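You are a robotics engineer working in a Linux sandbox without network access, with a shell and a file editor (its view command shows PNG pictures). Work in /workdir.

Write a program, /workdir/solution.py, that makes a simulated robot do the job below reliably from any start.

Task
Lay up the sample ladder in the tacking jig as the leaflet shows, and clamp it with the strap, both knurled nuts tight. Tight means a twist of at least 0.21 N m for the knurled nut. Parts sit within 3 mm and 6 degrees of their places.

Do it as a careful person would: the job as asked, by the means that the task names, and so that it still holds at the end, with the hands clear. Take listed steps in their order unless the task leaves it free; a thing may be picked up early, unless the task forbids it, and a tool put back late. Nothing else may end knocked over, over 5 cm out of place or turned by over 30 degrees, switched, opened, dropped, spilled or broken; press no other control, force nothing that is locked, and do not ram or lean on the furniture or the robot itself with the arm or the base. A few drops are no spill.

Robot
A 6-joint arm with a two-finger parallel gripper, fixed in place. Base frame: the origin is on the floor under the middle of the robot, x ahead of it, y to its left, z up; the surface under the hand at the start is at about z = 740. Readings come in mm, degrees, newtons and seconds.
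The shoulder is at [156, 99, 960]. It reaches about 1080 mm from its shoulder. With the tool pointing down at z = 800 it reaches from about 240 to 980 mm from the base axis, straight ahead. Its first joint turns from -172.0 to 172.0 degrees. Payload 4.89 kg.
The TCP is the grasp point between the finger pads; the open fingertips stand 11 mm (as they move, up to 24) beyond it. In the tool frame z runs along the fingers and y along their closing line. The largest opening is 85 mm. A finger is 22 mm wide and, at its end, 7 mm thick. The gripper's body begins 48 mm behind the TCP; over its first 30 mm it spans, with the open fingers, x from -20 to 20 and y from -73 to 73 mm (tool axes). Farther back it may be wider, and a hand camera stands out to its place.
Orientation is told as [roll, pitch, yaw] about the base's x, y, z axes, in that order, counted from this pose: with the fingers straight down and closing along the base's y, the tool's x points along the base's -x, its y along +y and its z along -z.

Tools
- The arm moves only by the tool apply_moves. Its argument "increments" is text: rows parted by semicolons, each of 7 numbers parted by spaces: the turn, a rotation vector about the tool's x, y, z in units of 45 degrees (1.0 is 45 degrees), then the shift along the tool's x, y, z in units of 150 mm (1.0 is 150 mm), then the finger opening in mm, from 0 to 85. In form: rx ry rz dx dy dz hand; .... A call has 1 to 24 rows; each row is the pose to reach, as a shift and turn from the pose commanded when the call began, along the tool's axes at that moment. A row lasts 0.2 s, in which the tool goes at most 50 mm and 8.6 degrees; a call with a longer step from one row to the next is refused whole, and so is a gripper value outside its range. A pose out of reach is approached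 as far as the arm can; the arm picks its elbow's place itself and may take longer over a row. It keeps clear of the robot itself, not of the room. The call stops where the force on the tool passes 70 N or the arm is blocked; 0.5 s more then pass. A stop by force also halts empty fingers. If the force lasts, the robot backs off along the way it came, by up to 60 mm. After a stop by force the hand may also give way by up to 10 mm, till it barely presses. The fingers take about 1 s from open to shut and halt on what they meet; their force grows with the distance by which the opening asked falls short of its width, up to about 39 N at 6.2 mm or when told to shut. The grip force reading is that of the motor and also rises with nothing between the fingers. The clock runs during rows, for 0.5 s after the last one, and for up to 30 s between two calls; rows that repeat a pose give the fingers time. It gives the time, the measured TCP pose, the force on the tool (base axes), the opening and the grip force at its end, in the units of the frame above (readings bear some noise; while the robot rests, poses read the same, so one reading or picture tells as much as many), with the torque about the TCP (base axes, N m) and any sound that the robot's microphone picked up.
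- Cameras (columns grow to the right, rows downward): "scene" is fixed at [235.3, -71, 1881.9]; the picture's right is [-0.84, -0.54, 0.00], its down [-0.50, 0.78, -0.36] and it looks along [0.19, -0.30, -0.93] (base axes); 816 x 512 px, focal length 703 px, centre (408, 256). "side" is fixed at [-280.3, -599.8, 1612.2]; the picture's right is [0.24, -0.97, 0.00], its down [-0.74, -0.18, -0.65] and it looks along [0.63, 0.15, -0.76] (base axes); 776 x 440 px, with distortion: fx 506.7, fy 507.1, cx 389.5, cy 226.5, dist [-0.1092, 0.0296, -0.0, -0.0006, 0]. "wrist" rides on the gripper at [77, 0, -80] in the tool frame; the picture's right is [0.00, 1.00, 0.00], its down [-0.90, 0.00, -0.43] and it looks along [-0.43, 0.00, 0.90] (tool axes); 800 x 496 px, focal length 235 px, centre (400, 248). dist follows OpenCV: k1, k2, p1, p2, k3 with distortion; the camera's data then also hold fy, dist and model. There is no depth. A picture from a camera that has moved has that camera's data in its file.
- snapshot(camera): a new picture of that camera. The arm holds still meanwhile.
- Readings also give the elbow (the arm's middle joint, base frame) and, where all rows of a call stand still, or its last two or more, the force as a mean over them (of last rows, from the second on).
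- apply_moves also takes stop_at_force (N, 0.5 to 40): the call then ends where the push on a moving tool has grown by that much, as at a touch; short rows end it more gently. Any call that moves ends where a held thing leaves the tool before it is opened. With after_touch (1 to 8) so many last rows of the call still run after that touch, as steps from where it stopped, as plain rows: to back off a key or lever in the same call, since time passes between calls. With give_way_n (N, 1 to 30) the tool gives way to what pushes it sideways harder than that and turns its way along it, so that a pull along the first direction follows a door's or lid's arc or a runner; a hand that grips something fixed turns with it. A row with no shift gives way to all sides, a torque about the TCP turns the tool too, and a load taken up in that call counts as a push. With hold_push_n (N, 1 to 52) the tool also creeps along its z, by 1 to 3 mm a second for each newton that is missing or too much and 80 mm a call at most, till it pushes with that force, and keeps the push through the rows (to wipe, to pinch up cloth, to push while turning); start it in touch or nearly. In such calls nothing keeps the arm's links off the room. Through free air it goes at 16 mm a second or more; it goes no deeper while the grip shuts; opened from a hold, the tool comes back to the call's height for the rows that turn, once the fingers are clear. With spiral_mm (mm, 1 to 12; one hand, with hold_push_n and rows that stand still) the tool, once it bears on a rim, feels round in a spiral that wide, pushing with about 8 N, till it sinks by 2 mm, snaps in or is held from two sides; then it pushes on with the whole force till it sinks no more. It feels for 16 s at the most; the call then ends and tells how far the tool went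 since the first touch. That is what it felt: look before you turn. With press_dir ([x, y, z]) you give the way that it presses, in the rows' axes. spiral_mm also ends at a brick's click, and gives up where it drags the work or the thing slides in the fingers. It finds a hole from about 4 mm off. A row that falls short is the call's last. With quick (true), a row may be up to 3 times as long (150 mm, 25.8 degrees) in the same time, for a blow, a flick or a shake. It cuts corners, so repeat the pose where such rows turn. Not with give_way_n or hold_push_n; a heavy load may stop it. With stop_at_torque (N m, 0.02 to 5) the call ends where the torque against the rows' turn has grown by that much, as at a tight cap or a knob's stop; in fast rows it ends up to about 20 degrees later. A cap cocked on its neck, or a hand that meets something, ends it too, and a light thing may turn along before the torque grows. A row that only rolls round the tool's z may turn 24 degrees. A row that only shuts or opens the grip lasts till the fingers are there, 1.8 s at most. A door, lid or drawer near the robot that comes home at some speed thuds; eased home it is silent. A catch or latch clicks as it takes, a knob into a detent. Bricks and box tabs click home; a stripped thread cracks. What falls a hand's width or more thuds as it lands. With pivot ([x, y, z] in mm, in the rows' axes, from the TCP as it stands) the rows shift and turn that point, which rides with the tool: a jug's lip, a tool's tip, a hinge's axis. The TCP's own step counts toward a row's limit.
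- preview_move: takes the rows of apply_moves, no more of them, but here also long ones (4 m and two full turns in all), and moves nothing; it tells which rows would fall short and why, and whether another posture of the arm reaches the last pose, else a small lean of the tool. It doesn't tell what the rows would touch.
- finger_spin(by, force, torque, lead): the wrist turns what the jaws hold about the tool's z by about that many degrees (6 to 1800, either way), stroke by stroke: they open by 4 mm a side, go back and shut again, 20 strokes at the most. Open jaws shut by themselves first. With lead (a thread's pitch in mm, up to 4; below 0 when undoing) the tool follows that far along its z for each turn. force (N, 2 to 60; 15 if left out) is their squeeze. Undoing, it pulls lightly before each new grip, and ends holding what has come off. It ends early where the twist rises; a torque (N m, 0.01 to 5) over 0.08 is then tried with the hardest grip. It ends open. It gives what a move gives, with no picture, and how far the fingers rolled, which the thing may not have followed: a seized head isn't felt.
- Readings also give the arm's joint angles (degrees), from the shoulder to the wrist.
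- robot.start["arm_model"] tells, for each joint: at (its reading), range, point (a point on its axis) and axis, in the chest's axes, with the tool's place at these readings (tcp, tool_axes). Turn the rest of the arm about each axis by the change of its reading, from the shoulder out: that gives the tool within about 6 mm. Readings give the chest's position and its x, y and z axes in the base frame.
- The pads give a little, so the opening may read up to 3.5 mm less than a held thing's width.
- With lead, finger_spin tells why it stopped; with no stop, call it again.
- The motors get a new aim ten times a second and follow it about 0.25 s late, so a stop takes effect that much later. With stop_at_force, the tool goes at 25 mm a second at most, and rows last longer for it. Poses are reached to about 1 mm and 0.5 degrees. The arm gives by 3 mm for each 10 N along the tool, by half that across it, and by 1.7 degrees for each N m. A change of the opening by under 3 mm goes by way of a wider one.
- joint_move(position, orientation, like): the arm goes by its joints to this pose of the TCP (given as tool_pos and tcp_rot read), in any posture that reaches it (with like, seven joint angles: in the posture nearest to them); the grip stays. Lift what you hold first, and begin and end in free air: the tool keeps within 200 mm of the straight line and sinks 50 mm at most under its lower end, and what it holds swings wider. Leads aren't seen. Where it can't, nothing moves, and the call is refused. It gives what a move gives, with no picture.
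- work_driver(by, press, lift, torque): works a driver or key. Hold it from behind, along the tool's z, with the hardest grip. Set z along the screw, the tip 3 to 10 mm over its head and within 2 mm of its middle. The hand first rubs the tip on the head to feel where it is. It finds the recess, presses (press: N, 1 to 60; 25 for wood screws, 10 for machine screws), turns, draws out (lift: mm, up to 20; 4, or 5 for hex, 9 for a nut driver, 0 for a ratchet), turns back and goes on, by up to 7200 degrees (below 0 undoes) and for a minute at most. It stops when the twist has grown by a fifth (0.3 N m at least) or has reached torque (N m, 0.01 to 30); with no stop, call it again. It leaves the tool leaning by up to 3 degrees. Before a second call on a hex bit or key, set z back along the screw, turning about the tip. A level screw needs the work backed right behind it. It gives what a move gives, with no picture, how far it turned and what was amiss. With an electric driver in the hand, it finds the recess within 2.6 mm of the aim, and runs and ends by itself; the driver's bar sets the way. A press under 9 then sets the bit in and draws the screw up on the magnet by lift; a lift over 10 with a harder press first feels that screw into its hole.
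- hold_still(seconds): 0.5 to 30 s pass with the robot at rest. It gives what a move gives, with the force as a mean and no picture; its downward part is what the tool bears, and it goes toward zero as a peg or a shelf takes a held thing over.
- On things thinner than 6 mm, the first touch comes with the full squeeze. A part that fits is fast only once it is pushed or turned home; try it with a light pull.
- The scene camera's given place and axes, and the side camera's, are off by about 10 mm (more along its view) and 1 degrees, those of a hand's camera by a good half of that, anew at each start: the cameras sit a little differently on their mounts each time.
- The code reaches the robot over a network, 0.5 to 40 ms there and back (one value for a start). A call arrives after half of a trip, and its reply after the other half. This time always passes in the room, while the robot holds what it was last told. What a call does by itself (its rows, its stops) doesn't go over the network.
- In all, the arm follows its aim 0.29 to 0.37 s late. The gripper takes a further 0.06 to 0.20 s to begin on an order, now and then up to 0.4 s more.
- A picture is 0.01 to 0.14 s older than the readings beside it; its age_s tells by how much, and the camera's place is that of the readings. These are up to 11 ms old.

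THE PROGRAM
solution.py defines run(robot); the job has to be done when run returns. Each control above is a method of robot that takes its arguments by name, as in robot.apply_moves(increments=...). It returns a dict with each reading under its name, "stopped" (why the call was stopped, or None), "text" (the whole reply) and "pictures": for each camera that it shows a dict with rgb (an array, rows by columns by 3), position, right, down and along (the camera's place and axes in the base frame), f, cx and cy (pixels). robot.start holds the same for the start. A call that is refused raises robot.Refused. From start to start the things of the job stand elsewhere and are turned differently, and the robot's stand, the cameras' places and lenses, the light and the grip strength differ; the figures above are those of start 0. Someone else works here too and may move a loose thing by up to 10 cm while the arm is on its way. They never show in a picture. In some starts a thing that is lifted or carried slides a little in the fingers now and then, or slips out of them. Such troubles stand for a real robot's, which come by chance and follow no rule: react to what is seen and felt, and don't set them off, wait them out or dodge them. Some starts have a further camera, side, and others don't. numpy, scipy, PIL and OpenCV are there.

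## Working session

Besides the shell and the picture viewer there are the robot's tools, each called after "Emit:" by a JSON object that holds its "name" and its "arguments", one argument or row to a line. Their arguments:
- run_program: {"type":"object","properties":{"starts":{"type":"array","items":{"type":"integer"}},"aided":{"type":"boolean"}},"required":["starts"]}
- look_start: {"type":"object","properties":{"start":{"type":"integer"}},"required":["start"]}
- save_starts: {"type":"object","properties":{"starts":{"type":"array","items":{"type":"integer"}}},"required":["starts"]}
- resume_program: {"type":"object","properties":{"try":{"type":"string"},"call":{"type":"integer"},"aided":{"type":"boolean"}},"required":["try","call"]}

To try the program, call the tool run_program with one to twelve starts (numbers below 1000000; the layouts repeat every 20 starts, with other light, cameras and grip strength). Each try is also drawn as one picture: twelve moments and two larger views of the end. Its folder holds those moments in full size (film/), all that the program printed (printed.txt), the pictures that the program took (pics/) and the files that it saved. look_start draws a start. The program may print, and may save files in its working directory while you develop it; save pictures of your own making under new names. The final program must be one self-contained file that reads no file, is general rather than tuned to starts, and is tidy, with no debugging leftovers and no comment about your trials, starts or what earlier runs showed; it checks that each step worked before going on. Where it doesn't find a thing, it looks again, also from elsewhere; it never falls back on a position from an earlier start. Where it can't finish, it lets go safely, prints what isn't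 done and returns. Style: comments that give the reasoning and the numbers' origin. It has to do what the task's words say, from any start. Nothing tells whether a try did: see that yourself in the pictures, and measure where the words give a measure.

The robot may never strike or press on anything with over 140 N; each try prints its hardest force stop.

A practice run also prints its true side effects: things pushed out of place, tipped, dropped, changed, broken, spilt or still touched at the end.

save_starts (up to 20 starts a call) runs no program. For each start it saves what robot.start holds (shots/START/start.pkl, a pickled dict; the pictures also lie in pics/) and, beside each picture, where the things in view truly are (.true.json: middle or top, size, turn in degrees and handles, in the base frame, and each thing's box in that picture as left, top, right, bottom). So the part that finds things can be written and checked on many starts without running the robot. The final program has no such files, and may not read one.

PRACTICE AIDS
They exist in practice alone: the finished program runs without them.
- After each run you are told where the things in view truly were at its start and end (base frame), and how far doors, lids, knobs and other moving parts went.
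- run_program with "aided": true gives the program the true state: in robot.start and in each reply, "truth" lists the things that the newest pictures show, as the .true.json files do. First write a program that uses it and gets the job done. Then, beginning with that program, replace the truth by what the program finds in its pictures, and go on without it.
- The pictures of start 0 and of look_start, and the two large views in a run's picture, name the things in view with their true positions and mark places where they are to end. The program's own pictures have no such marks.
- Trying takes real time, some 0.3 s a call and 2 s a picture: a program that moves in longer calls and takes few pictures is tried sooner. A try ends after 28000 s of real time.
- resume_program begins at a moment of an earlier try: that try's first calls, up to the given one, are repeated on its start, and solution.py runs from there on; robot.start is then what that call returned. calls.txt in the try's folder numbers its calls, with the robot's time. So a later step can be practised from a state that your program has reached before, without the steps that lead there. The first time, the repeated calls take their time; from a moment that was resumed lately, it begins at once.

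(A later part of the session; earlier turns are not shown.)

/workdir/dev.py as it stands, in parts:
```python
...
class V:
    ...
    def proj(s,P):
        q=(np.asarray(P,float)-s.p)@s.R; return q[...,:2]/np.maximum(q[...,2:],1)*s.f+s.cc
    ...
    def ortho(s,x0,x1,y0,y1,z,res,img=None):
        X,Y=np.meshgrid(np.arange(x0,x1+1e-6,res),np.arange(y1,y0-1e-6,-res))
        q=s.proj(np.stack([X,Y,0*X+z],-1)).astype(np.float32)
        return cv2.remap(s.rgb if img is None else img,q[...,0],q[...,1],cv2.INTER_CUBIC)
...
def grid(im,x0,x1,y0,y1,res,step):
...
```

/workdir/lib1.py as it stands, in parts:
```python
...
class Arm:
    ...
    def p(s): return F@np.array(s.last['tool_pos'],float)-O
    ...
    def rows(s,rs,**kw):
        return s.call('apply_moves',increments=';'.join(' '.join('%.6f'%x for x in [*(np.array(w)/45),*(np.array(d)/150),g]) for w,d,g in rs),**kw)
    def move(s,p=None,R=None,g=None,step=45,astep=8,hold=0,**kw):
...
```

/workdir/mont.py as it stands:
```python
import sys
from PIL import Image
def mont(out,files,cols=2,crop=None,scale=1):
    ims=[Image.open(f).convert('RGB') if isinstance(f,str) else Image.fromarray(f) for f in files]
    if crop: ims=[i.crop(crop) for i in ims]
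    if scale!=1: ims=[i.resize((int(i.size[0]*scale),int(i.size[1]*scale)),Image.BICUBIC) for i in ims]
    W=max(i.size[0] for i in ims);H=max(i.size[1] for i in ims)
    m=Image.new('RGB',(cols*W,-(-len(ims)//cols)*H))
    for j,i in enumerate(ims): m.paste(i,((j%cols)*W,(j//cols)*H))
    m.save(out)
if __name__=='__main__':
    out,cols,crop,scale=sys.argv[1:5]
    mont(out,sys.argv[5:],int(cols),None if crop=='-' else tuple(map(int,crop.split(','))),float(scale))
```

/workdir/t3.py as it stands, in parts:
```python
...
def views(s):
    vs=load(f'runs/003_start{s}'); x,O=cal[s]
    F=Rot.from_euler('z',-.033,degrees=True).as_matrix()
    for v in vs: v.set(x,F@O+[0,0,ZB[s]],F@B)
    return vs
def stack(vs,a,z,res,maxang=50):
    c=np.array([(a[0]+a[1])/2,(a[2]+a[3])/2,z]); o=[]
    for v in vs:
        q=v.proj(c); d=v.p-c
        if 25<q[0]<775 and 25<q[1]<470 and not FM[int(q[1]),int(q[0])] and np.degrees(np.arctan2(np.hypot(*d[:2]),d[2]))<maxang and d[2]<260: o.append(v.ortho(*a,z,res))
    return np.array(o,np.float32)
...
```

```bash
cd /workdir; sed -e 's/apply_moves //; s/{} //; s/  */ /g' runs/004_start0/log.txt > /tmp/l; sed -n 1,25p /tmp/l | cut -d F -f1;  sed -n 26,40p /tmp/l; sed -n '/== pin 3/,/== bar 1/p' /tmp/l
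```

```text
1 t 1.9 [ 1.63 -0.57 899.1 ] [ 0.2 -0.2 90.1] 
2 t 2.7 [ 1.34 -0.85 898.9 ] [ 0.1 -0.3 90.2] 
3 t 3.5 [ 1.34 -0.85 898.9 ] [ 0.1 -0.3 90.2] 
4 t 4.3 [ 1.34 -0.85 898.9 ] [ 0.1 -0.3 90.2] 
5 t 5.1 [ 1.34 -0.85 898.9 ] [ 0.1 -0.3 90.2] 
6 t 6.0 [ 1.63 0.28 900.1 ] [ 0.1 -0.3 90.2] 
7 t 6.8 [ 1.63 0.28 900.1 ] [ 0.1 -0.3 90.2] 
8 t 7.6 [ 1.56 0.35 900.1 ] [ 0.1 -0.3 90.7] 
9 t 8.4 [ 1.56 0.35 900.1 ] [ 0.1 -0.3 90.7] 
10 t 9.2 [ 1.56 0.35 900.1 ] [ 0.1 -0.3 90.7] 
11 t 10.1 [ 2.48 -0. 900. ] [ 0.1 -0.3 90.7] 
12 t 10.9 [ 2.48 -0. 900. ] [ 0.1 -0.3 90.7] 
13 t 11.7 [ 2.48 -0. 900. ] [ 0.1 -0.3 91.2] 
14 t 12.5 [ 0.07 -0.43 900. ] [ 0.1 -0.3 90.2] 
15 t 13.3 [ 0. -0.5 899.9] [ 0.2 0.2 89.7] 
16 t 14.2 [ 0.35 0.42 899.9 ] [ 0.2 0.2 89.7] 
17 t 15.0 [ 0.42 0.49 900. ] [ 0.2 0.2 89.7] 
18 t 15.8 [ 0.42 0.49 899.9 ] [ 0.2 0.2 89.7] 
19 t 16.6 [ 0.42 0.49 899.9 ] [ 0.2 0.2 89.7] 
20 t 17.4 [ -0.42 1.62 900.1 ] [ 0.2 0.2 89.7] 
21 t 18.3 [ 0.71 1.91 900.2 ] [-0.2 0.8 89.7] 
22 t 19.1 [ 0.57 1.76 900.1 ] [-0.2 0.8 89.7] 
23 t 19.9 [ 0.85 2.61 899. ] [-0.2 0.8 89.7] 
24 t 20.7 [ 0.85 2.61 899. ] [-0.2 0.8 89.7] 
25 t 21.6 [ 0.85 2.61 899. ] [-0.2 0.8 89.7] 
[(array([470.8, 157. , 763. ]), 53.0, 0), (array([ 73.4, 202.5, 763. ]), 124.0, 0), (array([118.7, 158.6, 763. ]), 156.0, 0), (array([469.3, -48.1, 763. ]), 275.0, 0)]
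== pin 0
26 t 24.6 [471.45 156.49 860.3 ] [ 0.4 0.3 89.8] F [0.8 0.1 0.5] M [ 0.01 0.06 -0.01] g 45.2 0.1 
27 t 25.4 [469.89 155.93 821.2 ] [ 0.2 0.3 89.8] F [-0.5 -0.1 -0.4] M [-0.03 0. 0. ] g 45.2 0.0 
28 t 26.2 [471.59 157.06 819.2 ] [ 0.2 0.2 89.8] F [-0.7 0.3 -0.1] M [-0.06 0.01 0.01] g 45.2 0.0 
29 t 27.0 [471.52 156.99 819.2 ] [ 0.2 0.2 89.8] F [ 0.1 0.4 -0.2] M [0.05 0.01 0.01] g 45.2 0.1 
30 t 27.9 [470.6 157.34 820.5 ] [ 0.2 0.2 89.8] F [ 0. 0.4 -1.1] M [ 0.01 -0.03 -0.03] g 45.2 0.0 
32 t 29.1 [470.67 157.27 789.3 ] [ 0.2 0.2 89.8] F [ 0.4 0.4 -1. ] M [ 0.01 -0. -0.04] g 45.2 0.0 
33 t 30.7 [470.81 157.27 789.5 ] [ 0.1 -0.2 89.8] F [0.2 0. 0. ] M [-0.01 0.01 0.01] g 15.4 39.1 
34 t 32.8 [470.81 157.27 874.3 ] [ 0.1 -0.2 89.8] F [-0.1 -0.3 -0.5] M [ 0.02 0.02 -0.01] g 15.4 38.8 
36 t 34.8 [198.37 45.28 875.1 ] [ 0.1 -0.2 89.8] F [-0. -0.3 0.2] M [ 0.05 -0.02 0. ] g 15.4 38.9 
37 t 36.2 [196.96 45.56 817.7 ] [ 0.1 -0.2 89.8] F [-0.1 -0.4 -0.9] M [-0.01 0.04 -0.02] g 15.4 38.1 
38 t 37.1 [196.81 45.56 817.5 ] [ 0.1 -0.2 89.8] F [-0.3 0.3 -0.7] M [ 0.02 -0.01 0. ] g 15.4 38.9 
(array([196.4, 45.4, 791. ]), 53.0, 0)
40 {'stop_at_force': 6} t 39.7 [197.24 46.13 802.4 ] [ 0.1 -0.2 89.8] F [0. 0. 0.] M [-0.06 0.01 0.03] g 15.4 39.2 stopped in row 10: the force on the tool changed by as much as was asked; the commanded pose now lies on the row's line, as far along as the tool got ["stopped in row 10: the force on the tool changed by as much as was asked; the commanded pose now lies on the row's line, as far along as the tool got"]
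== pin 3
83 t 92.5 [467.87 -47.22 858.5 ] [ 0. 0. 89.8] F [0.1 0.1 0.3] M [ 0. 0. -0.02] g 44.7 0.1 
84 t 94.1 [468.5 -49.42 817.9 ] [ 0. 0. 89.8] F [ 0.1 0.3 -0.3] M [ 0.01 0.01 -0.01] g 44.7 0.0 
85 t 95.0 [468.86 -47.51 819.9 ] [ 0. 0. 89.8] F [-0.4 -0.4 0. ] M [0.01 0.01 0. ] g 44.7 0.0 
87 t 96.2 [469.07 -46.73 790.4 ] [ 0. 0. 89.8] F [0.5 0.4 0.4] M [-0. -0.04 -0.03] g 44.7 0.0 
88 t 97.8 [469.07 -46.73 790.5 ] [ 0. 0. 89.8] F [ 0. -0.1 0. ] M [ 0.01 -0.02 0.04] g 15.8 38.9 
89 t 99.9 [469.14 -47.08 876. ] [ 0. 0. 89.8] F [-0.2 -0.2 -0.4] M [-0.01 0.01 0.02] g 15.8 38.6 
91 t 102.8 [178.66 -52.71 875.7 ] [ 0. 0. 89.8] F [ 0.1 0.2 -1.5] M [ 0.04 0.05 -0.01] g 15.8 38.6 
92 t 105.1 [178.66 -51.44 816.7 ] [ 0. 0. 89.8] F [ 0.4 -1.6 -0.6] M [-0.02 0.02 0.02] g 15.8 38.7 
93 t 105.9 [179.58 -52.93 817.6 ] [ 0. 0. 89.8] F [-0.6 -0.4 -0.6] M [ 0.01 -0.04 0. ] g 15.8 38.9 
94 t 106.7 [179.65 -52.86 817.5 ] [ 0. 0. 89.8] F [ 0.1 0.4 -0.1] M [-0.03 0. -0.02] g 15.8 38.4 
(array([179.4, -53.6, 791. ]), 275.0, 0)
96 t 107.6 [181.77 -52.01 816.3 ] [ 0. 0. 89.8] F [ 0.1 -0.4 -0.4] M [ 0.01 -0.01 -0.03] g 15.8 38.8 
97 {'stop_at_force': 6} t 108.9 [181.77 -52.01 814.3 ] [ 0. 0. 89.8] F [-0.4 0.2 -0.1] M [ 0.01 -0.01 0. ] g 15.8 38.8 stopped in row 4: the force on the tool changed by as much as was asked; the commanded pose now lies on the row's line, as far along as the tool got ["stopped in row 4: the force on the tool changed by as much as was asked; the commanded pose now lies on the row's line, as far along as the tool got"]
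98 {'hold_push_n': 10, 'spiral_mm': 4} t 113.5 [179.79 -51.44 803.6 ] [ 0.3 0.6 89.8] F [-0.4 -0.6 6.3] M [-0.01 -0.04 0. ] g 15.8 38.3 stopped in row 3: it sank and bears again, or is held from two sides; the commanded pose is now the measured one ['the tool went since the first touch: [1.7, 1.0, -11.0]', 'stopped in row 3: it sank and bears again, or is held from two sides; the commanded pose is now the measured one']
99 t 114.8 [179.79 -51.44 803.6 ] [ 0.3 0.6 89.8] F [-0. 0.2 0.2] M [-0.02 0.02 -0.01] g 30.4 0.1 
100 t 116.2 [178.44 -51.65 872.5 ] [ 0.2 0.3 89.8] F [ 0.8 -0.3 0.2] M [ 0.01 -0. 0.03] g 30.4 0.1 
(array([180.1, -52.9, 776. ]), 275.0, 0)
== thick
102 t 120.3 [-356.92 38.88 866.5 ] [-0.3 0. 89.7] F [-0.2 0.1 -0.8] M [-0.01 -0.01 -0.01] g 34.3 0.1 
103 t 122.2 [-357.49 37.47 806.4 ] [-0.3 0. 89.7] F [ 0.6 -0.4 0.4] M [ 0.01 -0.01 -0.01] g 34.3 0.0 
104 t 123.0 [-356.71 40.37 809.7 ] [-0.3 0. 90.2] F [0. 0.7 0.5] M [ 0.02 -0.02 -0.01] g 34.3 0.1 
105 t 124.2 [-355.37 42.42 780.6 ] [-0.3 0. 90.2] F [-0.3 0.4 0.5] M [ 0. 0. -0.02] g 34.3 0.0 
106 t 125.6 [-355.37 42.42 780.5 ] [-0.3 0. 90.1] F [-0.2 0. 0.2] M [-0.04 0.03 -0.02] g 14.3 38.7 
107 t 127.5 [-355.72 42.35 810.5 ] [-0.3 0. 90.2] F [ 0.2 -0.3 -4.4] M [0.02 0.05 0.02] g 14.3 39.4 
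108 t 128.7 [-357.21 41.43 872.1 ] [-0.3 0.1 90.2] F [-0.6 -0.8 -4. ] M [0.03 0.04 0.01] g 14.3 38.7 
[(array([-348.8, 39.4, 857. ]), 91.0, 0)]
110 t 132.3 [ -0.74 67.03 872.4 ] [ 0.3 -0.7 0.6] F [-0.3 -0.8 -4.7] M [ 0.01 -0.01 -0.01] g 14.3 39.1 
111 t 133.2 [ -1.02 67.17 828.9 ] [ 0.1 -0.1 0.2] F [-0.2 0.9 -5.5] M [ 0.03 -0.06 0. ] g 14.3 38.8 
112 t 134.0 [ -0.17 65.19 825.6 ] [-0. -0.1 0.2] F [ 0.1 -1.2 -3.6] M [ 0.01 -0.04 0.03] g 14.3 38.3 
113 t 134.9 [ 0.67 64.2 825.5 ] [-0. -0.1 0.2] F [-0.4 -0.1 -5.5] M [ 0.01 -0. -0.02] g 14.3 38.9 
114 t 135.8 [ 0.67 64.2 825.5 ] [-0. -0.1 0.2] F [-0.2 0.4 -4.2] M [ 0.02 0.02 -0.02] g 14.3 38.7 
[(array([ -1.6, 55.4, 810. ]), 1.0, 0)]
116 {'stop_at_force': 8} t 139.6 [ 1.03 64.27 786.7 ] [ 0. -0.1 0.1] F [-0.1 -1.2 -3. ] M [ 0.04 -0.06 -0.02] g 14.3 38.7 stopped in row 16: the force on the tool changed by as much as was asked; the commanded pose now lies on the row's line, as far along as the tool got ["stopped in row 16: the force on the tool changed by as much as was asked; the commanded pose now lies on the row's line, as far along as the tool got"]
117 t 140.6 [ 1.1 64.77 786.8 ] [ 0.2 -0.1 0.4] F [ 0.1 0.1 -0.8] M [-0.01 0.02 -0.03] g 25.6 0.1 
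118 t 142.0 [ 0.74 64.27 866.5 ] [ 0.2 -0.1 0.4] F [-0.3 0.6 0.5] M [0.01 0.01 0.01] g 25.6 0.1 
[(array([ -1.6, 55.4, 771. ]), 0.0, 0)]
== thin
120 t 145.1 [-305.02 38.14 868.2 ] [-0.1 -0.4 90.3] F [ 0.2 -0.9 0.5] M [ 0.01 -0. -0.01] g 33.8 0.0 
121 t 146.1 [-304.95 38.64 808.2 ] [-0.1 -0.1 90.2] F [1. 0.3 0.4] M [-0.01 0. -0.01] g 33.8 0.1 
122 t 146.9 [-304.46 39.56 810.2 ] [-0.1 -0.1 90.2] F [-0.8 -0.1 0.3] M [ 0.01 -0.02 0.02] g 33.8 0.0 
123 t 148.3 [-303.68 39.06 779. ] [-0.1 -0.1 90.2] F [-0.4 -0.4 -0.8] M [-0.01 0.02 -0.01] g 33.8 0.1 
124 t 149.8 [-303.61 40.12 780.1 ] [ 0. -0.1 90.2] F [-0.4 0.2 -0. ] M [0.13 0.04 0.02] g 12.0 38.5 
125 t 151.6 [-303.25 40.19 809.3 ] [ 0. -0.1 90.2] F [ 0.1 0.1 -2.7] M [-0.02 0.02 0. ] g 12.0 38.4 
126 t 152.8 [-303.96 41.18 869.4 ] [-0.1 0. 90.2] F [ 0.1 -0.8 -2.5] M [-0.01 0.01 0. ] g 12.0 38.5 
[(array([-296.5, 40.8, 853. ]), 90.0, 0)]
128 t 156.5 [ 1.39 -34.3 870. ] [ 0.1 -0.5 0.3] F [-0.4 0.7 -3.8] M [ 0.03 -0.03 0.02] g 12.0 38.9 
129 t 157.3 [ 1.32 -33.95 829. ] [ 0.1 -0.5 0.4] F [-1.1 0.7 -3.2] M [0.04 0.01 0.02] g 12.0 38.5 
130 t 158.1 [ -0.66 -37.34 826.9 ] [ 0.3 0. -0.1] F [ 0.3 0.6 -3.4] M [ 0.03 -0.03 0.02] g 12.0 38.6 
131 t 158.9 [ 0.97 -35.15 826.1 ] [ 0.3 0. -0.1] F [ 0.1 -0.1 -3.6] M [ 0.01 -0.02 0.02] g 12.0 38.7 
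132 t 159.8 [ -0.16 -36.14 827.2 ] [ 0.3 0. -0.1] F [-0.3 -0.6 -3.3] M [-0.01 0.03 0. ] g 12.0 39.4 
[(array([ -0.2, -43.6, 811. ]), 0.0, 0)]
134 {'stop_at_force': 8} t 163.6 [ -1.79 -36.21 788.3 ] [ 0.3 0.2 -0.1] F [-1.1 -0.4 -2.5] M [ 0.01 0.1 -0.03] g 12.0 38.4 stopped in row 16: the force on the tool changed by as much as was asked; the commanded pose now lies on the row's line, as far along as the tool got ["stopped in row 16: the force on the tool changed by as much as was asked; the commanded pose now lies on the row's line, as far along as the tool got"]
135 t 164.8 [ -0.73 -34.01 788.4 ] [ 0.5 0.2 -0.2] F [ 0.1 3.9 -1.4] M [ 0.02 0.02 -0.07] g 25.1 0.0 
136 t 166.2 [ -0.3 -35.99 868.8 ] [ 0.3 0.2 -0.1] F [-0.3 -0.1 0. ] M [-0.01 -0.02 0.01] g 25.4 0.0 
[(array([ -1.7, -43.6, 772. ]), 0.0, 0)]
== bar 0
138 t 168.8 [ 351.2 -158.24 858.4 ] [-0.1 0.3 -0.1] F [-0.4 0.1 0.7] M [0.02 0.01 0.01] g 25.4 0.0 
139 t 169.8 [ 350.92 -156.55 803.3 ] [-0.2 0.2 -0.1] F [-0.2 1.3 -1.2] M [0.05 0.01 0.02] g 25.4 0.1 
140 t 170.7 [ 350.99 -156.62 804.4 ] [-0.1 0.2 -0.1] F [-1.2 0.6 -0.1] M [ 0.03 -0.01 -0.01] g 25.4 0.0 
141 t 171.5 [ 351.06 -156.41 805.6 ] [-0.1 0.2 -0.1] F [ 0.3 -0.1 -1.1] M [-0.01 0.01 0.03] g 25.4 0.0 
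142 t 172.3 [ 350. -157.32 805.6 ] [-0.1 0.2 -0.1] F [-0.2 -0.2 0.8] M [-0.01 0.02 0. ] g 25.4 0.0 
143 t 173.5 [ 350.56 -157.75 782.9 ] [-0.1 0.2 -0.1] F [ 0.4 -0.8 0.8] M [0. 0.01 0.01] g 25.4 0.1 
144 t 174.9 [ 350.56 -157.89 782.9 ] [-0.1 0.2 -0.1] F [ 0.1 -0.1 0.1] M [ 0.04 -0. -0.02] g 7.5 38.8 
145 t 176.3 [ 351.06 -157.11 850.1 ] [-0.1 0.2 -0.1] F [-0.1 0.1 -1.1] M [ 0.01 -0.04 -0.03] g 7.5 39.0 
146 t 180.4 [-108.04 7.63 852.5 ] [ 0.2 0.3 96.1] F [-0.1 -0.1 -0.8] M [0.01 0.05 0. ] g 7.5 38.8 
147 t 181.7 [-107.9 8.33 813.4 ] [ 0. -0.1 96.1] F [-0.1 -0.6 -0.4] M [0. 0. 0.01] g 7.5 38.5 
148 t 182.5 [-109.03 8.33 812. ] [ 0. 0. 96.1] F [ 0.1 -0.4 -0.7] M [-0.03 -0.01 0.02] g 7.5 38.3 
150 {'stop_at_force': 4} t 184.4 [-109.67 8.69 800.9 ] [ 0. 0. 96.2] F [ 0.4 -0.4 0.5] M [-0.05 -0.01 0. ] g 7.5 39.2 stopped in row 7: the force on the tool changed by as much as was asked; the commanded pose now lies on the row's line, as far along as the tool got ["stopped in row 7: the force on the tool changed by as much as was asked; the commanded pose now lies on the row's line, as far along as the tool got"]
151 t 185.6 [-109.6 8.76 800.9 ] [ 0. 0. 96.2] F [0. 0.1 0.1] M [ 0.03 0.01 -0.02] g 20.5 0.1 
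152 t 186.8 [-109.53 7.41 861.7 ] [ 0. 0. 96.2] F [ 0.2 -0.5 -0.1] M [0. 0. 0.01] g 20.5 0.1 
== bar 1
```

```bash
cd /workdir; sed -i -e 's/\["stopped.*//; s/the force on the tool changed.*/TOUCH/; s/M \[[^]]*\] //' /tmp/l; sed -n '/== pin 1/,/== pin 3/p' /tmp/l | head -32;  sed -n '/== strap/,$p' /tmp/l | grep -E "==|\{|array"
```

```text
== pin 1
44 t 44.3 [ 72.03 202.05 859.9 ] [ 0. 0.1 90.3] F [-0.1 0.6 0.5] g 44.9 0.0 
45 t 45.1 [ 72.24 202.12 819.9 ] [ 0. 0.1 90.3] F [ 0.6 -0.7 0.2] g 44.9 0.1 
46 t 46.0 [ 74.36 201.83 819.8 ] [ 0. 0. 90.3] F [ 0.1 -0.1 0.6] g 44.9 0.0 
47 t 46.8 [ 73.23 201.69 820. ] [ 0. 0. 90.3] F [0.2 0.1 0.8] g 44.9 0.1 
48 t 47.6 [ 73.51 202.82 819.9 ] [ 0. 0. 90.3] F [ 0.1 -0.4 0.2] g 44.9 0.1 
50 t 48.9 [ 72.53 203.96 790.2 ] [ 0. 0. 90.3] F [0. 0. 0.5] g 44.9 0.0 
51 t 50.3 [ 72.81 203.53 790. ] [ 0. 0. 90.3] F [-0. -0. -0.1] g 15.5 38.8 
52 t 52.3 [ 72.24 202.97 875.7 ] [ 0. 0. 90.3] F [-0.1 -0.1 -0.5] g 15.5 38.8 
54 t 54.8 [-197.96 42.89 877. ] [-0.2 -0.2 90.3] F [ 0.1 -0. 0.1] g 0.0 21.1 stopped in row 7: the held thing left the tool; the commanded pose is now the measured one ['heard: thud', 'stopped in row 7: the held thing left the tool; the commanded pose is now the measured one']
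55 t 56.4 [-197.61 44.09 816.3 ] [-0.2 -0.1 90.3] F [-0.1 -0.2 -0.7] g 0.0 20.8 
56 t 57.2 [-197.47 46.07 817.1 ] [-0.2 -0.1 90.3] F [0.2 0.2 1.2] g 0.0 20.7 
57 t 58.1 [-197.82 45.15 817.4 ] [-0.2 -0.2 90.3] F [ 0.3 -0.6 0.1] g 0.0 21.1 
58 t 58.9 [-196.48 44.94 817.1 ] [-0.2 -0.2 90.3] F [-0.6 -0.3 0.2] g 0.0 21.3 
(array([-121. , 240.1, 748. ]), 270.0, 90)
60 {'stop_at_force': 6} t 61.5 [-196.48 45.79 798.2 ] [-0.2 -0.1 90.3] F [-0.1 0.8 -0.4] g 0.0 21.4 
61 t 63.0 [-196.48 45.79 798.2 ] [-0.2 -0.1 90.3] F [0.1 0. 0.1] g 30.1 0.1 
62 t 64.4 [-196.55 45.58 868. ] [-0.2 -0.2 90.3] F [ 0.2 -0.4 -0.3] g 30.1 0.1 
(array([-121. , 240.1, 748. ]), 270.0, 90)
== pin 2
64 t 67.5 [117.54 161.57 861.6 ] [ 0. 0. 89.8] F [-0.6 -0.2 0.1] g 44.7 0.1 
65 t 69.2 [118.04 160.65 820.8 ] [ 0. 0. 89.8] F [-0.7 1.3 -1.2] g 44.7 0.1 
66 t 70.0 [119.66 158.46 820. ] [ 0. 0. 89.8] F [ 0.6 -0.4 -0.1] g 44.7 0.0 
67 t 70.8 [118.67 157.47 820.1 ] [ 0. 0. 89.8] F [-0.8 -0.2 -0.2] g 44.7 0.1 
68 t 71.7 [118.81 158.18 820.1 ] [ 0. 0. 89.8] F [ 0.5 -0.1 -0.2] g 44.7 0.1 
70 t 73.1 [119.88 158.11 789.8 ] [ 0. 0. 89.8] F [-0.3 0.4 0.2] g 44.7 0.1 
71 t 74.7 [119.88 158.11 789.8 ] [ 0. 0. 89.8] F [-0.1 0.1 0.1] g 16.1 38.8 
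72 t 76.8 [119.73 157.26 874.2 ] [ 0. 0. 89.8] F [-0.7 -0.2 0.7] g 0.0 30.9 stopped in row 7: the held thing left the tool; the commanded pose is now the measured one ['stopped in row 7: the held thing left the tool; the commanded pose is now the measured one']
74 t 79.4 [-179.99 -53.78 875.3 ] [ 0. 0. 89.8] F [0.4 0.1 0.7] g 0.0 30.5 
75 t 80.8 [-179.56 -53.22 818.4 ] [ 0. 0. 89.8] F [-0.3 0. 1. ] g 0.0 30.2 
76 t 81.6 [-178.65 -53.43 816.6 ] [ 0. 0. 89.8] F [0.4 0.1 1.2] g 0.0 30.2 
77 t 82.5 [-179.64 -53.14 816.6 ] [ 0. 0. 89.8] F [ 0.4 -0.5 -0.2] g 0.0 31.0 
== strap
[(array([-402.5, 39.4, 843. ]), 90.0, 0)]
[(array([ -0.2, 0.3, 814. ]), 0.0, 0)]
268 {'stop_at_force': 8} t 353.2 [ -0.28 -0.22 811.3 ] [0. 0. 0.2] F [ 0.3 -0.7 -1.8] g 24.0 39.4 stopped in row 16: TOUCH
269 {'hold_push_n': 10, 'spiral_mm': 4} t 370.4 [ 1.06 1.13 810.3 ] [-0.3 0.3 1.7] F [-0.6 0.3 5.1] g 24.4 39.1 ['the tool went since the first touch: [0.1, -1.4, -1.1]']
[(array([ -0.2, 0.3, 791. ]), 0.0, 0)]
== washer
285 {'stop_at_force': 3} t 390.9 [-194.95 0.11 819.7 ] [ 0. 0. 89.9] F [0.5 0.6 0.6] g 21.9 38.2 stopped in row 9: TOUCH
== washer
302 {'stop_at_force': 3} t 410.4 [195.3 0.38 827.8 ] [ 0.2 0.3 90. ] F [-1.4 0.7 0.4] g 22.5 38.7 stopped in row 4: TOUCH
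303 {'hold_push_n': 4, 'spiral_mm': 3} t 422.5 [194.67 -0.4 819.7 ] [ 0.1 0.3 90. ] F [-0.1 -0.2 3.2] g 22.5 38.8 stopped in row 3: it sank and bears again, or is held from two sides; the commanded pose is now the measured one ['the tool went since the first touch: [0.1, 1.0, 0.1]', 'stopped in row 3: it sank and bears again, or is held from two sides; the commanded pose is now the measured one']
== nut
320 {'stop_at_force': 4} t 440.3 [-194.88 0.6 831.2 ] [-0.2 0. 89.9] F [ 3. -0.6 -0.4] g 29.3 39.2 stopped in row 7: TOUCH
322 finger_spin {'by': 1800, 'lead': 1.25, 'torque': 0.35, 'force': 15} t 505.7 [-194.95 0.11 827.8 ] [ -0.4 -0.2 -50.2] F [ 0. -0.2 0. ] g 43.9 0.0 ['fingers rolled: 1040.0', 'strokes: 7']
323 finger_spin {'by': 1800, 'lead': 1.25, 'torque': 0.35, 'force': 15} t 569.0 [-195.02 0.18 825.1 ] [ 0.1 0.6 -50.1] F [-0.3 0.1 0. ] g 43.9 0.0 ['fingers rolled: 900.0', 'strokes: 6']
324 finger_spin {'by': 1800, 'lead': 1.25, 'torque': 0.35, 'force': 15} t 628.4 [-194.67 -0.17 821.7 ] [ 0.5 0.4 21.2] F [-0.1 0.2 0. ] g 43.9 0.1 the twist at the wrist rose to the torque asked for ['fingers rolled: 666.0', 'strokes: 6', 'stopped: the twist at the wrist rose to the torque asked for']
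== nut
339 {'stop_at_force': 4} t 645.7 [194.81 0.45 836.6 ] [-0.2 -0.2 90.1] F [-0.5 -0.2 3.3] g 29.3 38.6 stopped in row 4: TOUCH
341 finger_spin {'by': 1800, 'lead': 1.25, 'torque': 0.35, 'force': 15} t 711.5 [196.15 0.94 836. ] [ 0. -0.1 -90.1] F [ 0. -0.1 0.2] g 44.1 0.0 ['fingers rolled: 1080.0', 'strokes: 7']
342 finger_spin {'by': 1800, 'lead': 1.25, 'torque': 0.35, 'force': 15} t 774.5 [195.94 1.44 836.7 ] [ 0. 0.2 -90.4] F [-0. 0.1 0.2] g 44.1 0.1 ['fingers rolled: 900.0', 'strokes: 6']
343 finger_spin {'by': 1800, 'lead': 1.25, 'torque': 0.35, 'force': 15} t 839.2 [195.52 2.29 837.2 ] [ 0.3 0.3 -90.8] F [0. 0.1 0. ] g 46.4 0.1 ['fingers rolled: 900.0', 'strokes: 6']
344 finger_spin {'by': 1800, 'lead': 1.25, 'torque': 0.35, 'force': 15} t 902.7 [196.29 1.79 835.7 ] [ 0.8 -0.3 -90.5] F [0.2 0.1 0.1] g 44.1 0.1 ['fingers rolled: 900.0', 'strokes: 6']
```

```bash
cd /workdir; P=runs/004_start0; python3 mont.py pics/a.png 3 - 0.8 $P/{pin1a,pin0c,thickc,bar0c,bar7c,strapc,w0c,n0c,end}.png
```

```text
(no output)
```

View /workdir/pics/a.png

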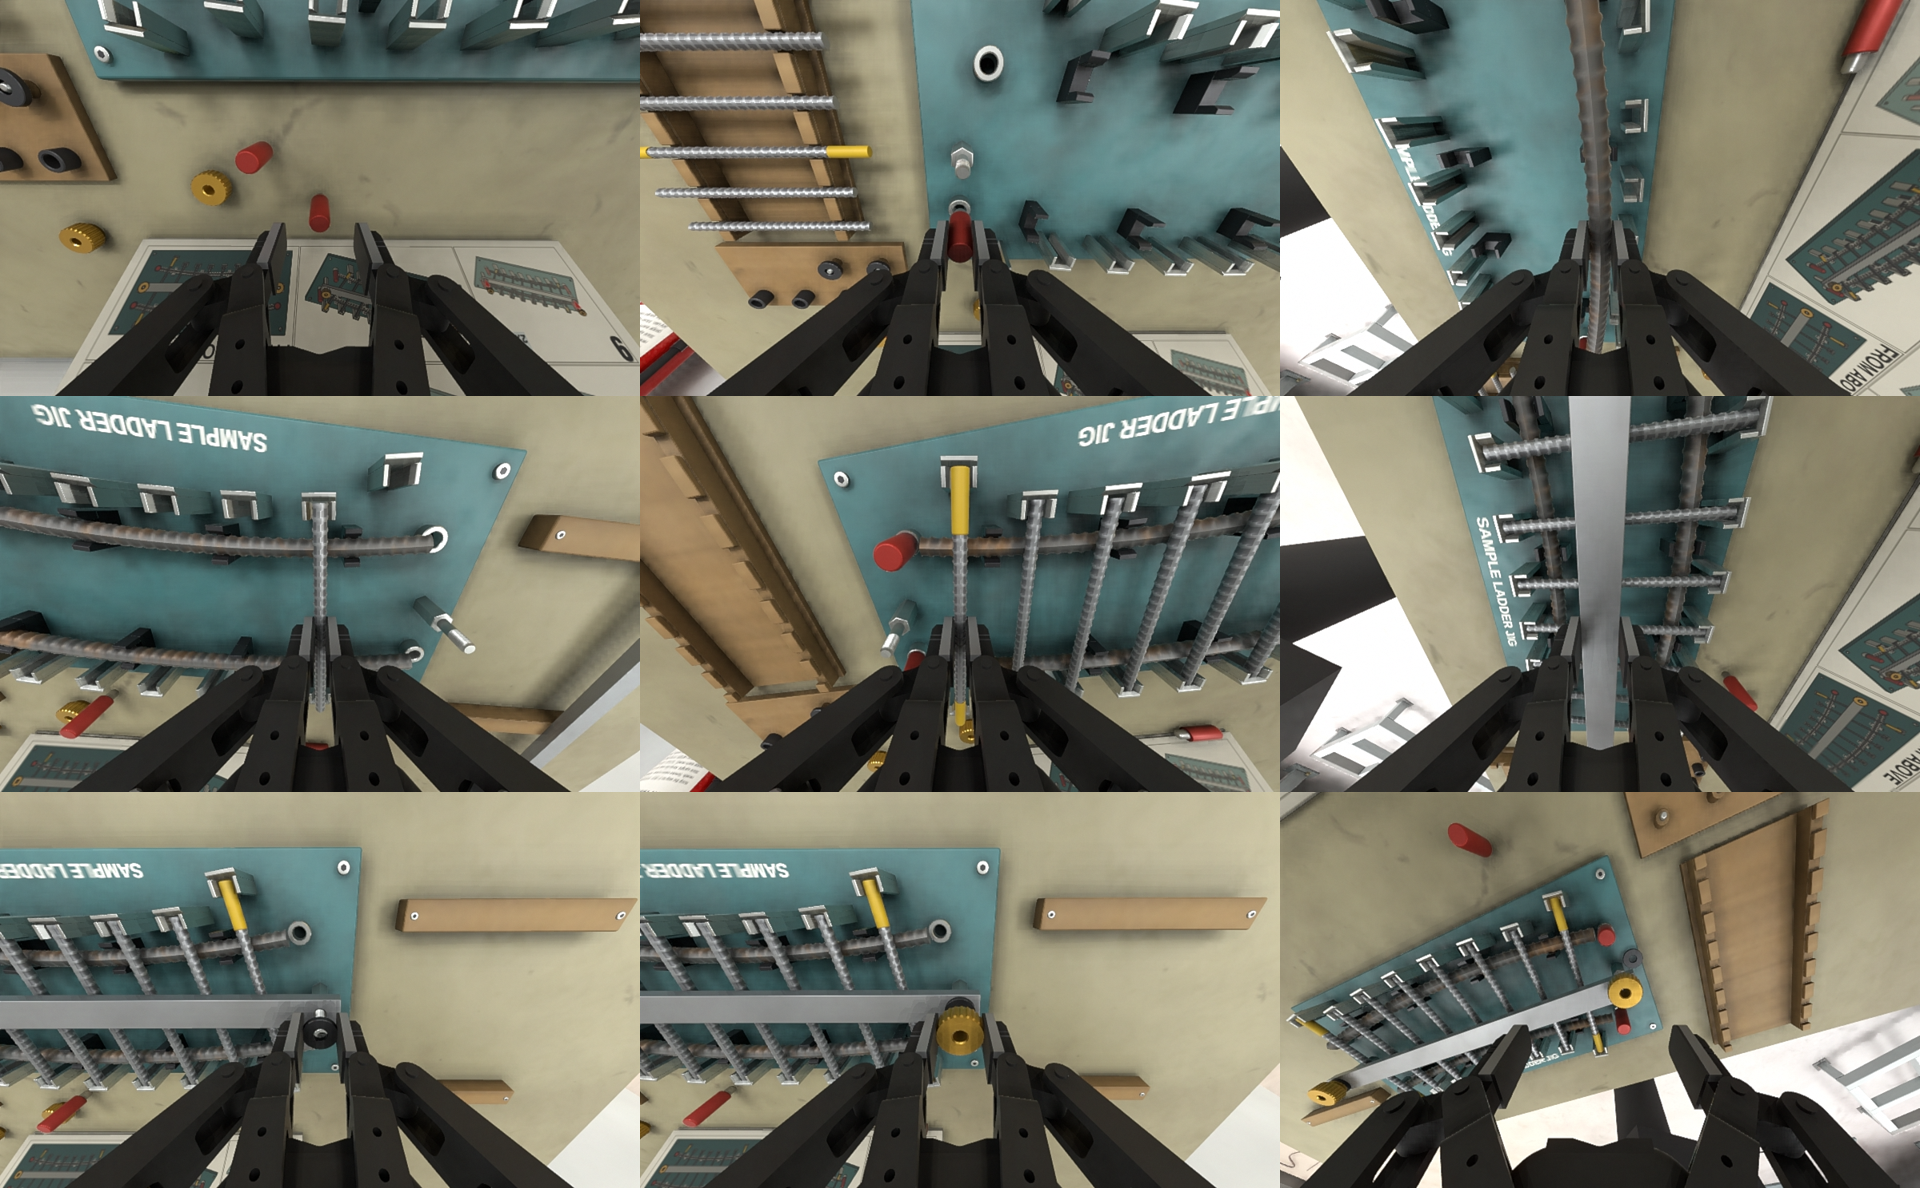

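```bash
cd /workdir; df -h . | tail -1; mkdir -p src; cat > src/a_base.py <<'E'
import itertools

import cv2
import numpy as np
from scipy import ndimage, sparse
from scipy.optimize import least_squares
from scipy.sparse.csgraph import dijkstra
from scipy.spatial.transform import Rotation

X, Y, Z = np.eye(3)


class Setback(Exception):
    """A step did not work out; the part in hand is looked at afresh."""


class GiveUp(Exception):
    """The job cannot be finished."""


# ------------------------------------------------------------------ geometry

def unit(v):
    v = np.asarray(v, float)
    return v / np.maximum(np.linalg.norm(v, axis=-1, keepdims=True), 1e-9)


def length(v):
    return np.linalg.norm(v, axis=-1)


def turn(vector):
    """Rotation matrix of a rotation vector in degrees."""
    return cv2.Rodrigues(np.radians(np.asarray(vector, float)))[0]


def turn_vector(R):
    return Rotation.from_matrix(R).as_rotvec(degrees=True)


def angle(a, b):
    return np.degrees(np.arccos(np.clip(unit(a) @ unit(b), -1, 1)))


def heading(v):
    return np.degrees(np.arctan2(v[1], v[0]))


def wrap(degrees):
    return (degrees + 180) % 360 - 180


class Pose:
    """A rigid motion: axes R (columns) and origin p."""

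    def __init__(self, p=(0, 0, 0), R=np.eye(3)):
        self.p, self.R = np.array(p, float), np.array(R, float)

    def __mul__(self, other):
        return Pose(self(other.p), self.R @ other.R)

    def __call__(self, points):
        return np.asarray(points, float) @ self.R.T + self.p

    def local(self, points):
        return (np.asarray(points, float) - self.p) @ self.R

    def inverse(self):
        return Pose(-self.p @ self.R, self.R.T)

    def shifted(self, by):
        return Pose(self.p + by, self.R)

    def at_height(self, z):
        return Pose([*self.p[:2], z], self.R)

    def varied(self, six):
        """Shifted and turned by six numbers (mm, degrees) in its own axes."""
        return self * Pose(six[:3], turn(six[3:]))


def flat(x, y, z, yaw=0):
    return Pose([x, y, z], turn(Z * yaw))


def axes_from(z, y):
    """Axes with the given z, and with y as near to the given one as can be."""
    z = unit(z)
    x = unit(np.cross(y, z))
    return np.column_stack([x, np.cross(z, x), z])


DOWN = np.diag([-1.0, 1, -1])


def hand(x, y, z, yaw, lean=0):
    """Tool pose, fingers down, the camera facing yaw; lean swings the fingers that way."""
    return Pose([x, y, z], turn(Z * yaw) @ turn(-Y * lean) @ DOWN)

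E
cat > src/c_arm.py <<'E'

# ----------------------------------------------------------------------- arm

class Arm:
    """Moves in the work frame and keeps track of the commanded pose."""

    ROLL_LIMIT = 170  # the last joint turns 175 degrees either way

    def __init__(self, robot):
        self.robot, self.reply = robot, robot.start
        self.base = Pose()  # the robot's base, seen from the work frame
        self.opening = min(85, self.width)
        model = robot.start["arm_model"]
        point, axis = np.array(model["point"]), np.array(model["axis"])
        self.column = point[0] + robot.start["chest position"]
        self.links = [length(np.cross(point[b] - point[a], axis[1])) for a, b in ((1, 3), (3, 4))]
        self.side_step = (point[6] - point[0]) @ axis[1]
        self.wrist_step = abs((point[6] - point[5]) @ axis[5])
        self.tool_length = (model["tcp"] - point[5]) @ axis[6]
        self.forget_aim()

    @property
    def in_base(self):
        R = Rotation.from_euler("xyz", self.reply["tcp_rot"], degrees=True).as_matrix()
        return Pose(self.reply["tool_pos"], R @ DOWN)

    @property
    def pose(self):
        return self.base * self.in_base

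    @property
    def width(self):
        return self.reply["grip_width"]

    def reframe(self, base):
        self.aim = base * self.base.inverse() * self.aim
        self.base = base

    def posture(self, pose):
        """The arm at this tool pose: (spare reach in mm, first joint, last joint, wrist points)."""
        tool = self.base.inverse() * pose
        z = tool.R[:, 2]
        wrist = tool.p - self.tool_length * z - self.column
        swing = heading(wrist) - np.degrees(np.arcsin(min(1, self.side_step / length(wrist[:2]))))
        side = turn(Z * swing) @ Y
        link = unit(np.cross(z, side))
        forearm_end = wrist - self.wrist_step * link - self.side_step * side
        span = length(forearm_end)
        # Under 260 mm of span the hand comes close to the upper arm, and with the
        # tool within 25 degrees of the shoulder's axis the wrist is near a singularity.
        spare = min(sum(self.links) - span, span - 260, 65 - abs(angle(z, side) - 90))
        roll = np.degrees(np.arctan2(np.cross(tool.R[:, 0], link) @ z, -tool.R[:, 0] @ link))
        joints = self.column + [wrist, wrist - self.wrist_step * link, forearm_end]
        return spare, swing, roll, self.base(joints)

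    def reaches(self, pose):
        spare, _, roll, _ = self.posture(pose)
        return spare > 5 and abs(roll) < self.ROLL_LIMIT

    def within_reach(self, pose):
        """The pose, drawn level toward the middle of the arm's range as far as needed."""
        out = (pose.p - self.base(self.column)) * [1, 1, 0]
        step = unit(out) * (-10 if length(out) > 600 else 10)
        for _ in range(60):
            if self.posture(pose)[0] > 12:
                break
            pose = pose.shifted(step)
        return pose

    # Rows count from the commanded pose, which is not told, and the arm settles
    # some 0.4 mm and 0.2 degrees off it. A Kalman filter estimates it, so that
    # moves aim at their goal instead of chasing that scatter.
    SCATTER = np.diag([0.4] * 3 + [0.2] * 3) ** 2

    def forget_aim(self):
        self.aim, self.doubt = self.pose, self.SCATTER * 4

    def update_aim(self, aim):
        lever = np.eye(6)
        lever[:3, 3:] = np.radians(np.cross(np.eye(3), aim.p - self.aim.p)).T
        doubt = lever @ self.doubt @ lever.T + self.SCATTER * 0.05
        now = self.pose
        error = np.r_[now.p - aim.p, turn_vector(now.R @ aim.R.T)]
        weight = np.linalg.inv(doubt + self.SCATTER)
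        if error @ weight @ error > 60:
            return self.forget_aim()
        step = doubt @ weight @ error
        self.aim = Pose(aim.p + step[:3], turn(step[3:]) @ aim.R)
        self.doubt = doubt - doubt @ weight @ doubt

    def send(self, poses, **options):
        """One call with a row for each pose. Returns why it stopped, or None."""
        rows = []
        for pose in poses:
            step = self.aim.inverse() * pose
            row = [*turn_vector(step.R) / 45, *step.p / 150, self.opening]
            rows.append(" ".join(f"{number:.6f}" for number in row))
        self.reply = self.robot.apply_moves(increments=";".join(rows), **options)
        stopped = self.reply["stopped"]
        if stopped and "row's line" in stopped and angle(self.aim.R[:, 0], poses[-1].R[:, 0]) < 1:
            way = unit(poses[-1].p - self.aim.p)
            self.aim = poses[-1].shifted(way * (way @ (self.pose.p - poses[-1].p)))
        elif stopped or "hold_push_n" in options or "give_way_n" in options:
            self.forget_aim()
        else:
            self.update_aim(poses[-1])
        return stopped

    def line(self, start, goal, step, turn_step):
        """Poses along a straight line; the turn goes the way that the last joint allows."""
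        (_, swing0, roll0, _), (_, swing1, roll1, _) = self.posture(start), self.posture(goal)
        leans = [unit(np.cross(-Z, P.R[:, 2])) * angle(-Z, P.R[:, 2]) for P in (start, goal)]
        yaw0, yaw1 = (heading(turn(-lean) @ -P.R[:, 0]) for lean, P in zip(leans, (start, goal)))
        allowed = (swing1 - swing0) - (roll1 - roll0)
        spin = allowed + wrap(yaw1 - yaw0 - allowed)
        count = max(length(goal.p - start.p) / step,
                    (abs(spin) + length(leans[1] - leans[0])) / turn_step, 1)
        return [Pose(start.p + t * (goal.p - start.p),
                     turn(leans[0] + t * (leans[1] - leans[0])) @ turn(Z * (yaw0 + t * spin)) @ DOWN)
                for t in np.linspace(0, 1, int(np.ceil(count)) + 1)[1:]]

    def move(self, *goals, step=45, turn_step=8, **options):
        """Goes through the goals, step mm a row. Returns why it stopped, or None."""
        poses = [self.aim]
        for goal in goals:
            poses += self.line(poses[-1], goal, step, turn_step)
        for first in range(1, len(poses), 20):  # 20 rows stay under half a turn
            lead_in = self.line(self.aim, poses[first], 48, 8.4)[-4:]
            stopped = self.send(lead_in + poses[first + 1:first + 20], **options)
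            if stopped:
                return stopped
            if length(self.pose.p - poses[first:first + 20][-1].p) > 15:
                return "fell short"
        return None

    def go(self, *goals, **options):
        """A move through free air, which has to arrive."""
        stopped = self.move(*goals, **options)
        if stopped:
            raise Setback(stopped)

    def settle(self, goal, **options):
        """Goes to the goal and corrects what a long way has left over."""
        self.go(goal, **options)
        for _ in range(3):
            if length(self.aim.p - goal.p) < 0.4 and length(turn_vector(self.aim.R @ goal.R.T)) < 0.2:
                break
            self.go(goal)

    def touch(self, goal, force, step=3):
        """Moves slowly toward the goal; true if something was met on the way."""
        stopped = self.move(goal, step=step, stop_at_force=force)
        if stopped and "force" not in stopped:
            raise Setback(stopped)
        return bool(stopped)

    def press_down(self, force, spiral=None):
        """Pushes straight down, feeling round for a hole if a spiral's width is given."""
        options = {"spiral_mm": spiral} if spiral else {}
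        way = [float(c) for c in -Z @ self.aim.R]
        self.send([self.aim] * (3 if spiral else 8), hold_push_n=force, press_dir=way, **options)

    def fingers(self, opening):
        self.opening = float(np.clip(opening, 0, 85))
        aim, doubt = self.aim, self.doubt
        if not self.send([aim]):
            self.aim, self.doubt = aim, doubt  # what the fingers touch may deflect the arm

    def spin(self, **options):
        self.reply = self.robot.finger_spin(**options)
        self.opening = min(85, self.width)
        self.forget_aim()
        return self.reply

E
cat > src/dev_wrap.py <<'E'


# ---- development wrapper (not part of the final program)
import pickle as _pk, time as _tm, traceback as _tb, builtins as _bi
class _Rec:
    def __init__(s, robot):
        s._r = robot; s.start = robot.start; s.Refused = robot.Refused; s.n = 0
        s.f = open('rec.pkl', 'wb'); s.put('start', {}, robot.start)
    def put(s, name, kw, r):
        r = dict(r); r['pictures'] = {k: {a: b for a, b in c.items() if a != 'rgb'} for k, c in r.get('pictures', {}).items()}
        _pk.dump((name, kw, r), s.f); s.f.flush()
    def __getattr__(s, name):
        def f(**kw):
            s.n += 1
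            try: r = getattr(s._r, name)(**kw)
            except s.Refused as e:
                s.put(name, kw, {'refused': str(e)}); raise
            s.put(name, kw, r); return r
        return f
_run = run
_REC = None; _LOG = None
def dbg(*a):
    global _LOG
    if _LOG is None: _LOG = open('log.txt', 'w')
    with np.printoptions(suppress=True, precision=1, linewidth=200):
        _bi.print(_REC.n if _REC else 0, *[round(float(x), 2) if isinstance(x, (float, np.floating)) else x for x in a], file=_LOG, flush=True)
def print(*a):
    dbg('PRINT', *a); _bi.print(*a)
def run(robot):
    global _REC
    _REC = _Rec(robot); t = _tm.time(); c = _tm.process_time()
    try: _run(_REC)
    except Exception:
        dbg(_tb.format_exc()); raise
    finally: dbg('real', _tm.time() - t, 'cpu', _tm.process_time() - c)
E
cat > t6.py <<'E'
from t3 import *
vs=views(0)
a=(-700,700,-260,560)
mont('pics/a.png',[grid(vs[0].ortho(*a,740,1),*a,1,50)],1)
v=vs[14]
def elev(v,o,t,u0,u1,z0,z1,res):
    X,Z=np.meshgrid(np.arange(u0,u1+1e-6,res),np.arange(z1,z0-1e-6,-res))
    q=v.proj(np.stack([o[0]+X*t[0],o[1]+X*t[1],Z],-1)).astype(np.float32)
    return grid(cv2.remap(v.rgb,q[...,0],q[...,1],cv2.INTER_CUBIC),u0,u1,z0,z1,res,5)
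for n,c in dict(tooth=(299,-48),sock=(278,164),peg=(278,116),boardc=(436,96),rackfloor=(350,76),beam=(-268,145)).items():
    a=(c[0]-12,c[0]+12,c[1]-14,c[1]+14); sc=[]
    if n=='peg': a=(c[0]-3.5,c[0]+3.5,c[1]-3.5,c[1]+3.5)
    for z in range(738,780):
        m=stack(vs,a,z,.25,60).mean(0)[...,0]; m=cv2.GaussianBlur(m,(0,0),1); sc.append(np.mean(np.square(np.gradient(m))))
    print(n,738+np.argmax(sc))
mont('pics/b.png',[vs[i].rgb for i in (15,16,5,17)],2)
E
python3 t6.py
```

```text
/dev/vda        252G  1.8G   80G   3% /
tooth 763
sock 758
peg 760
boardc 747
rackfloor 757
beam 759
```

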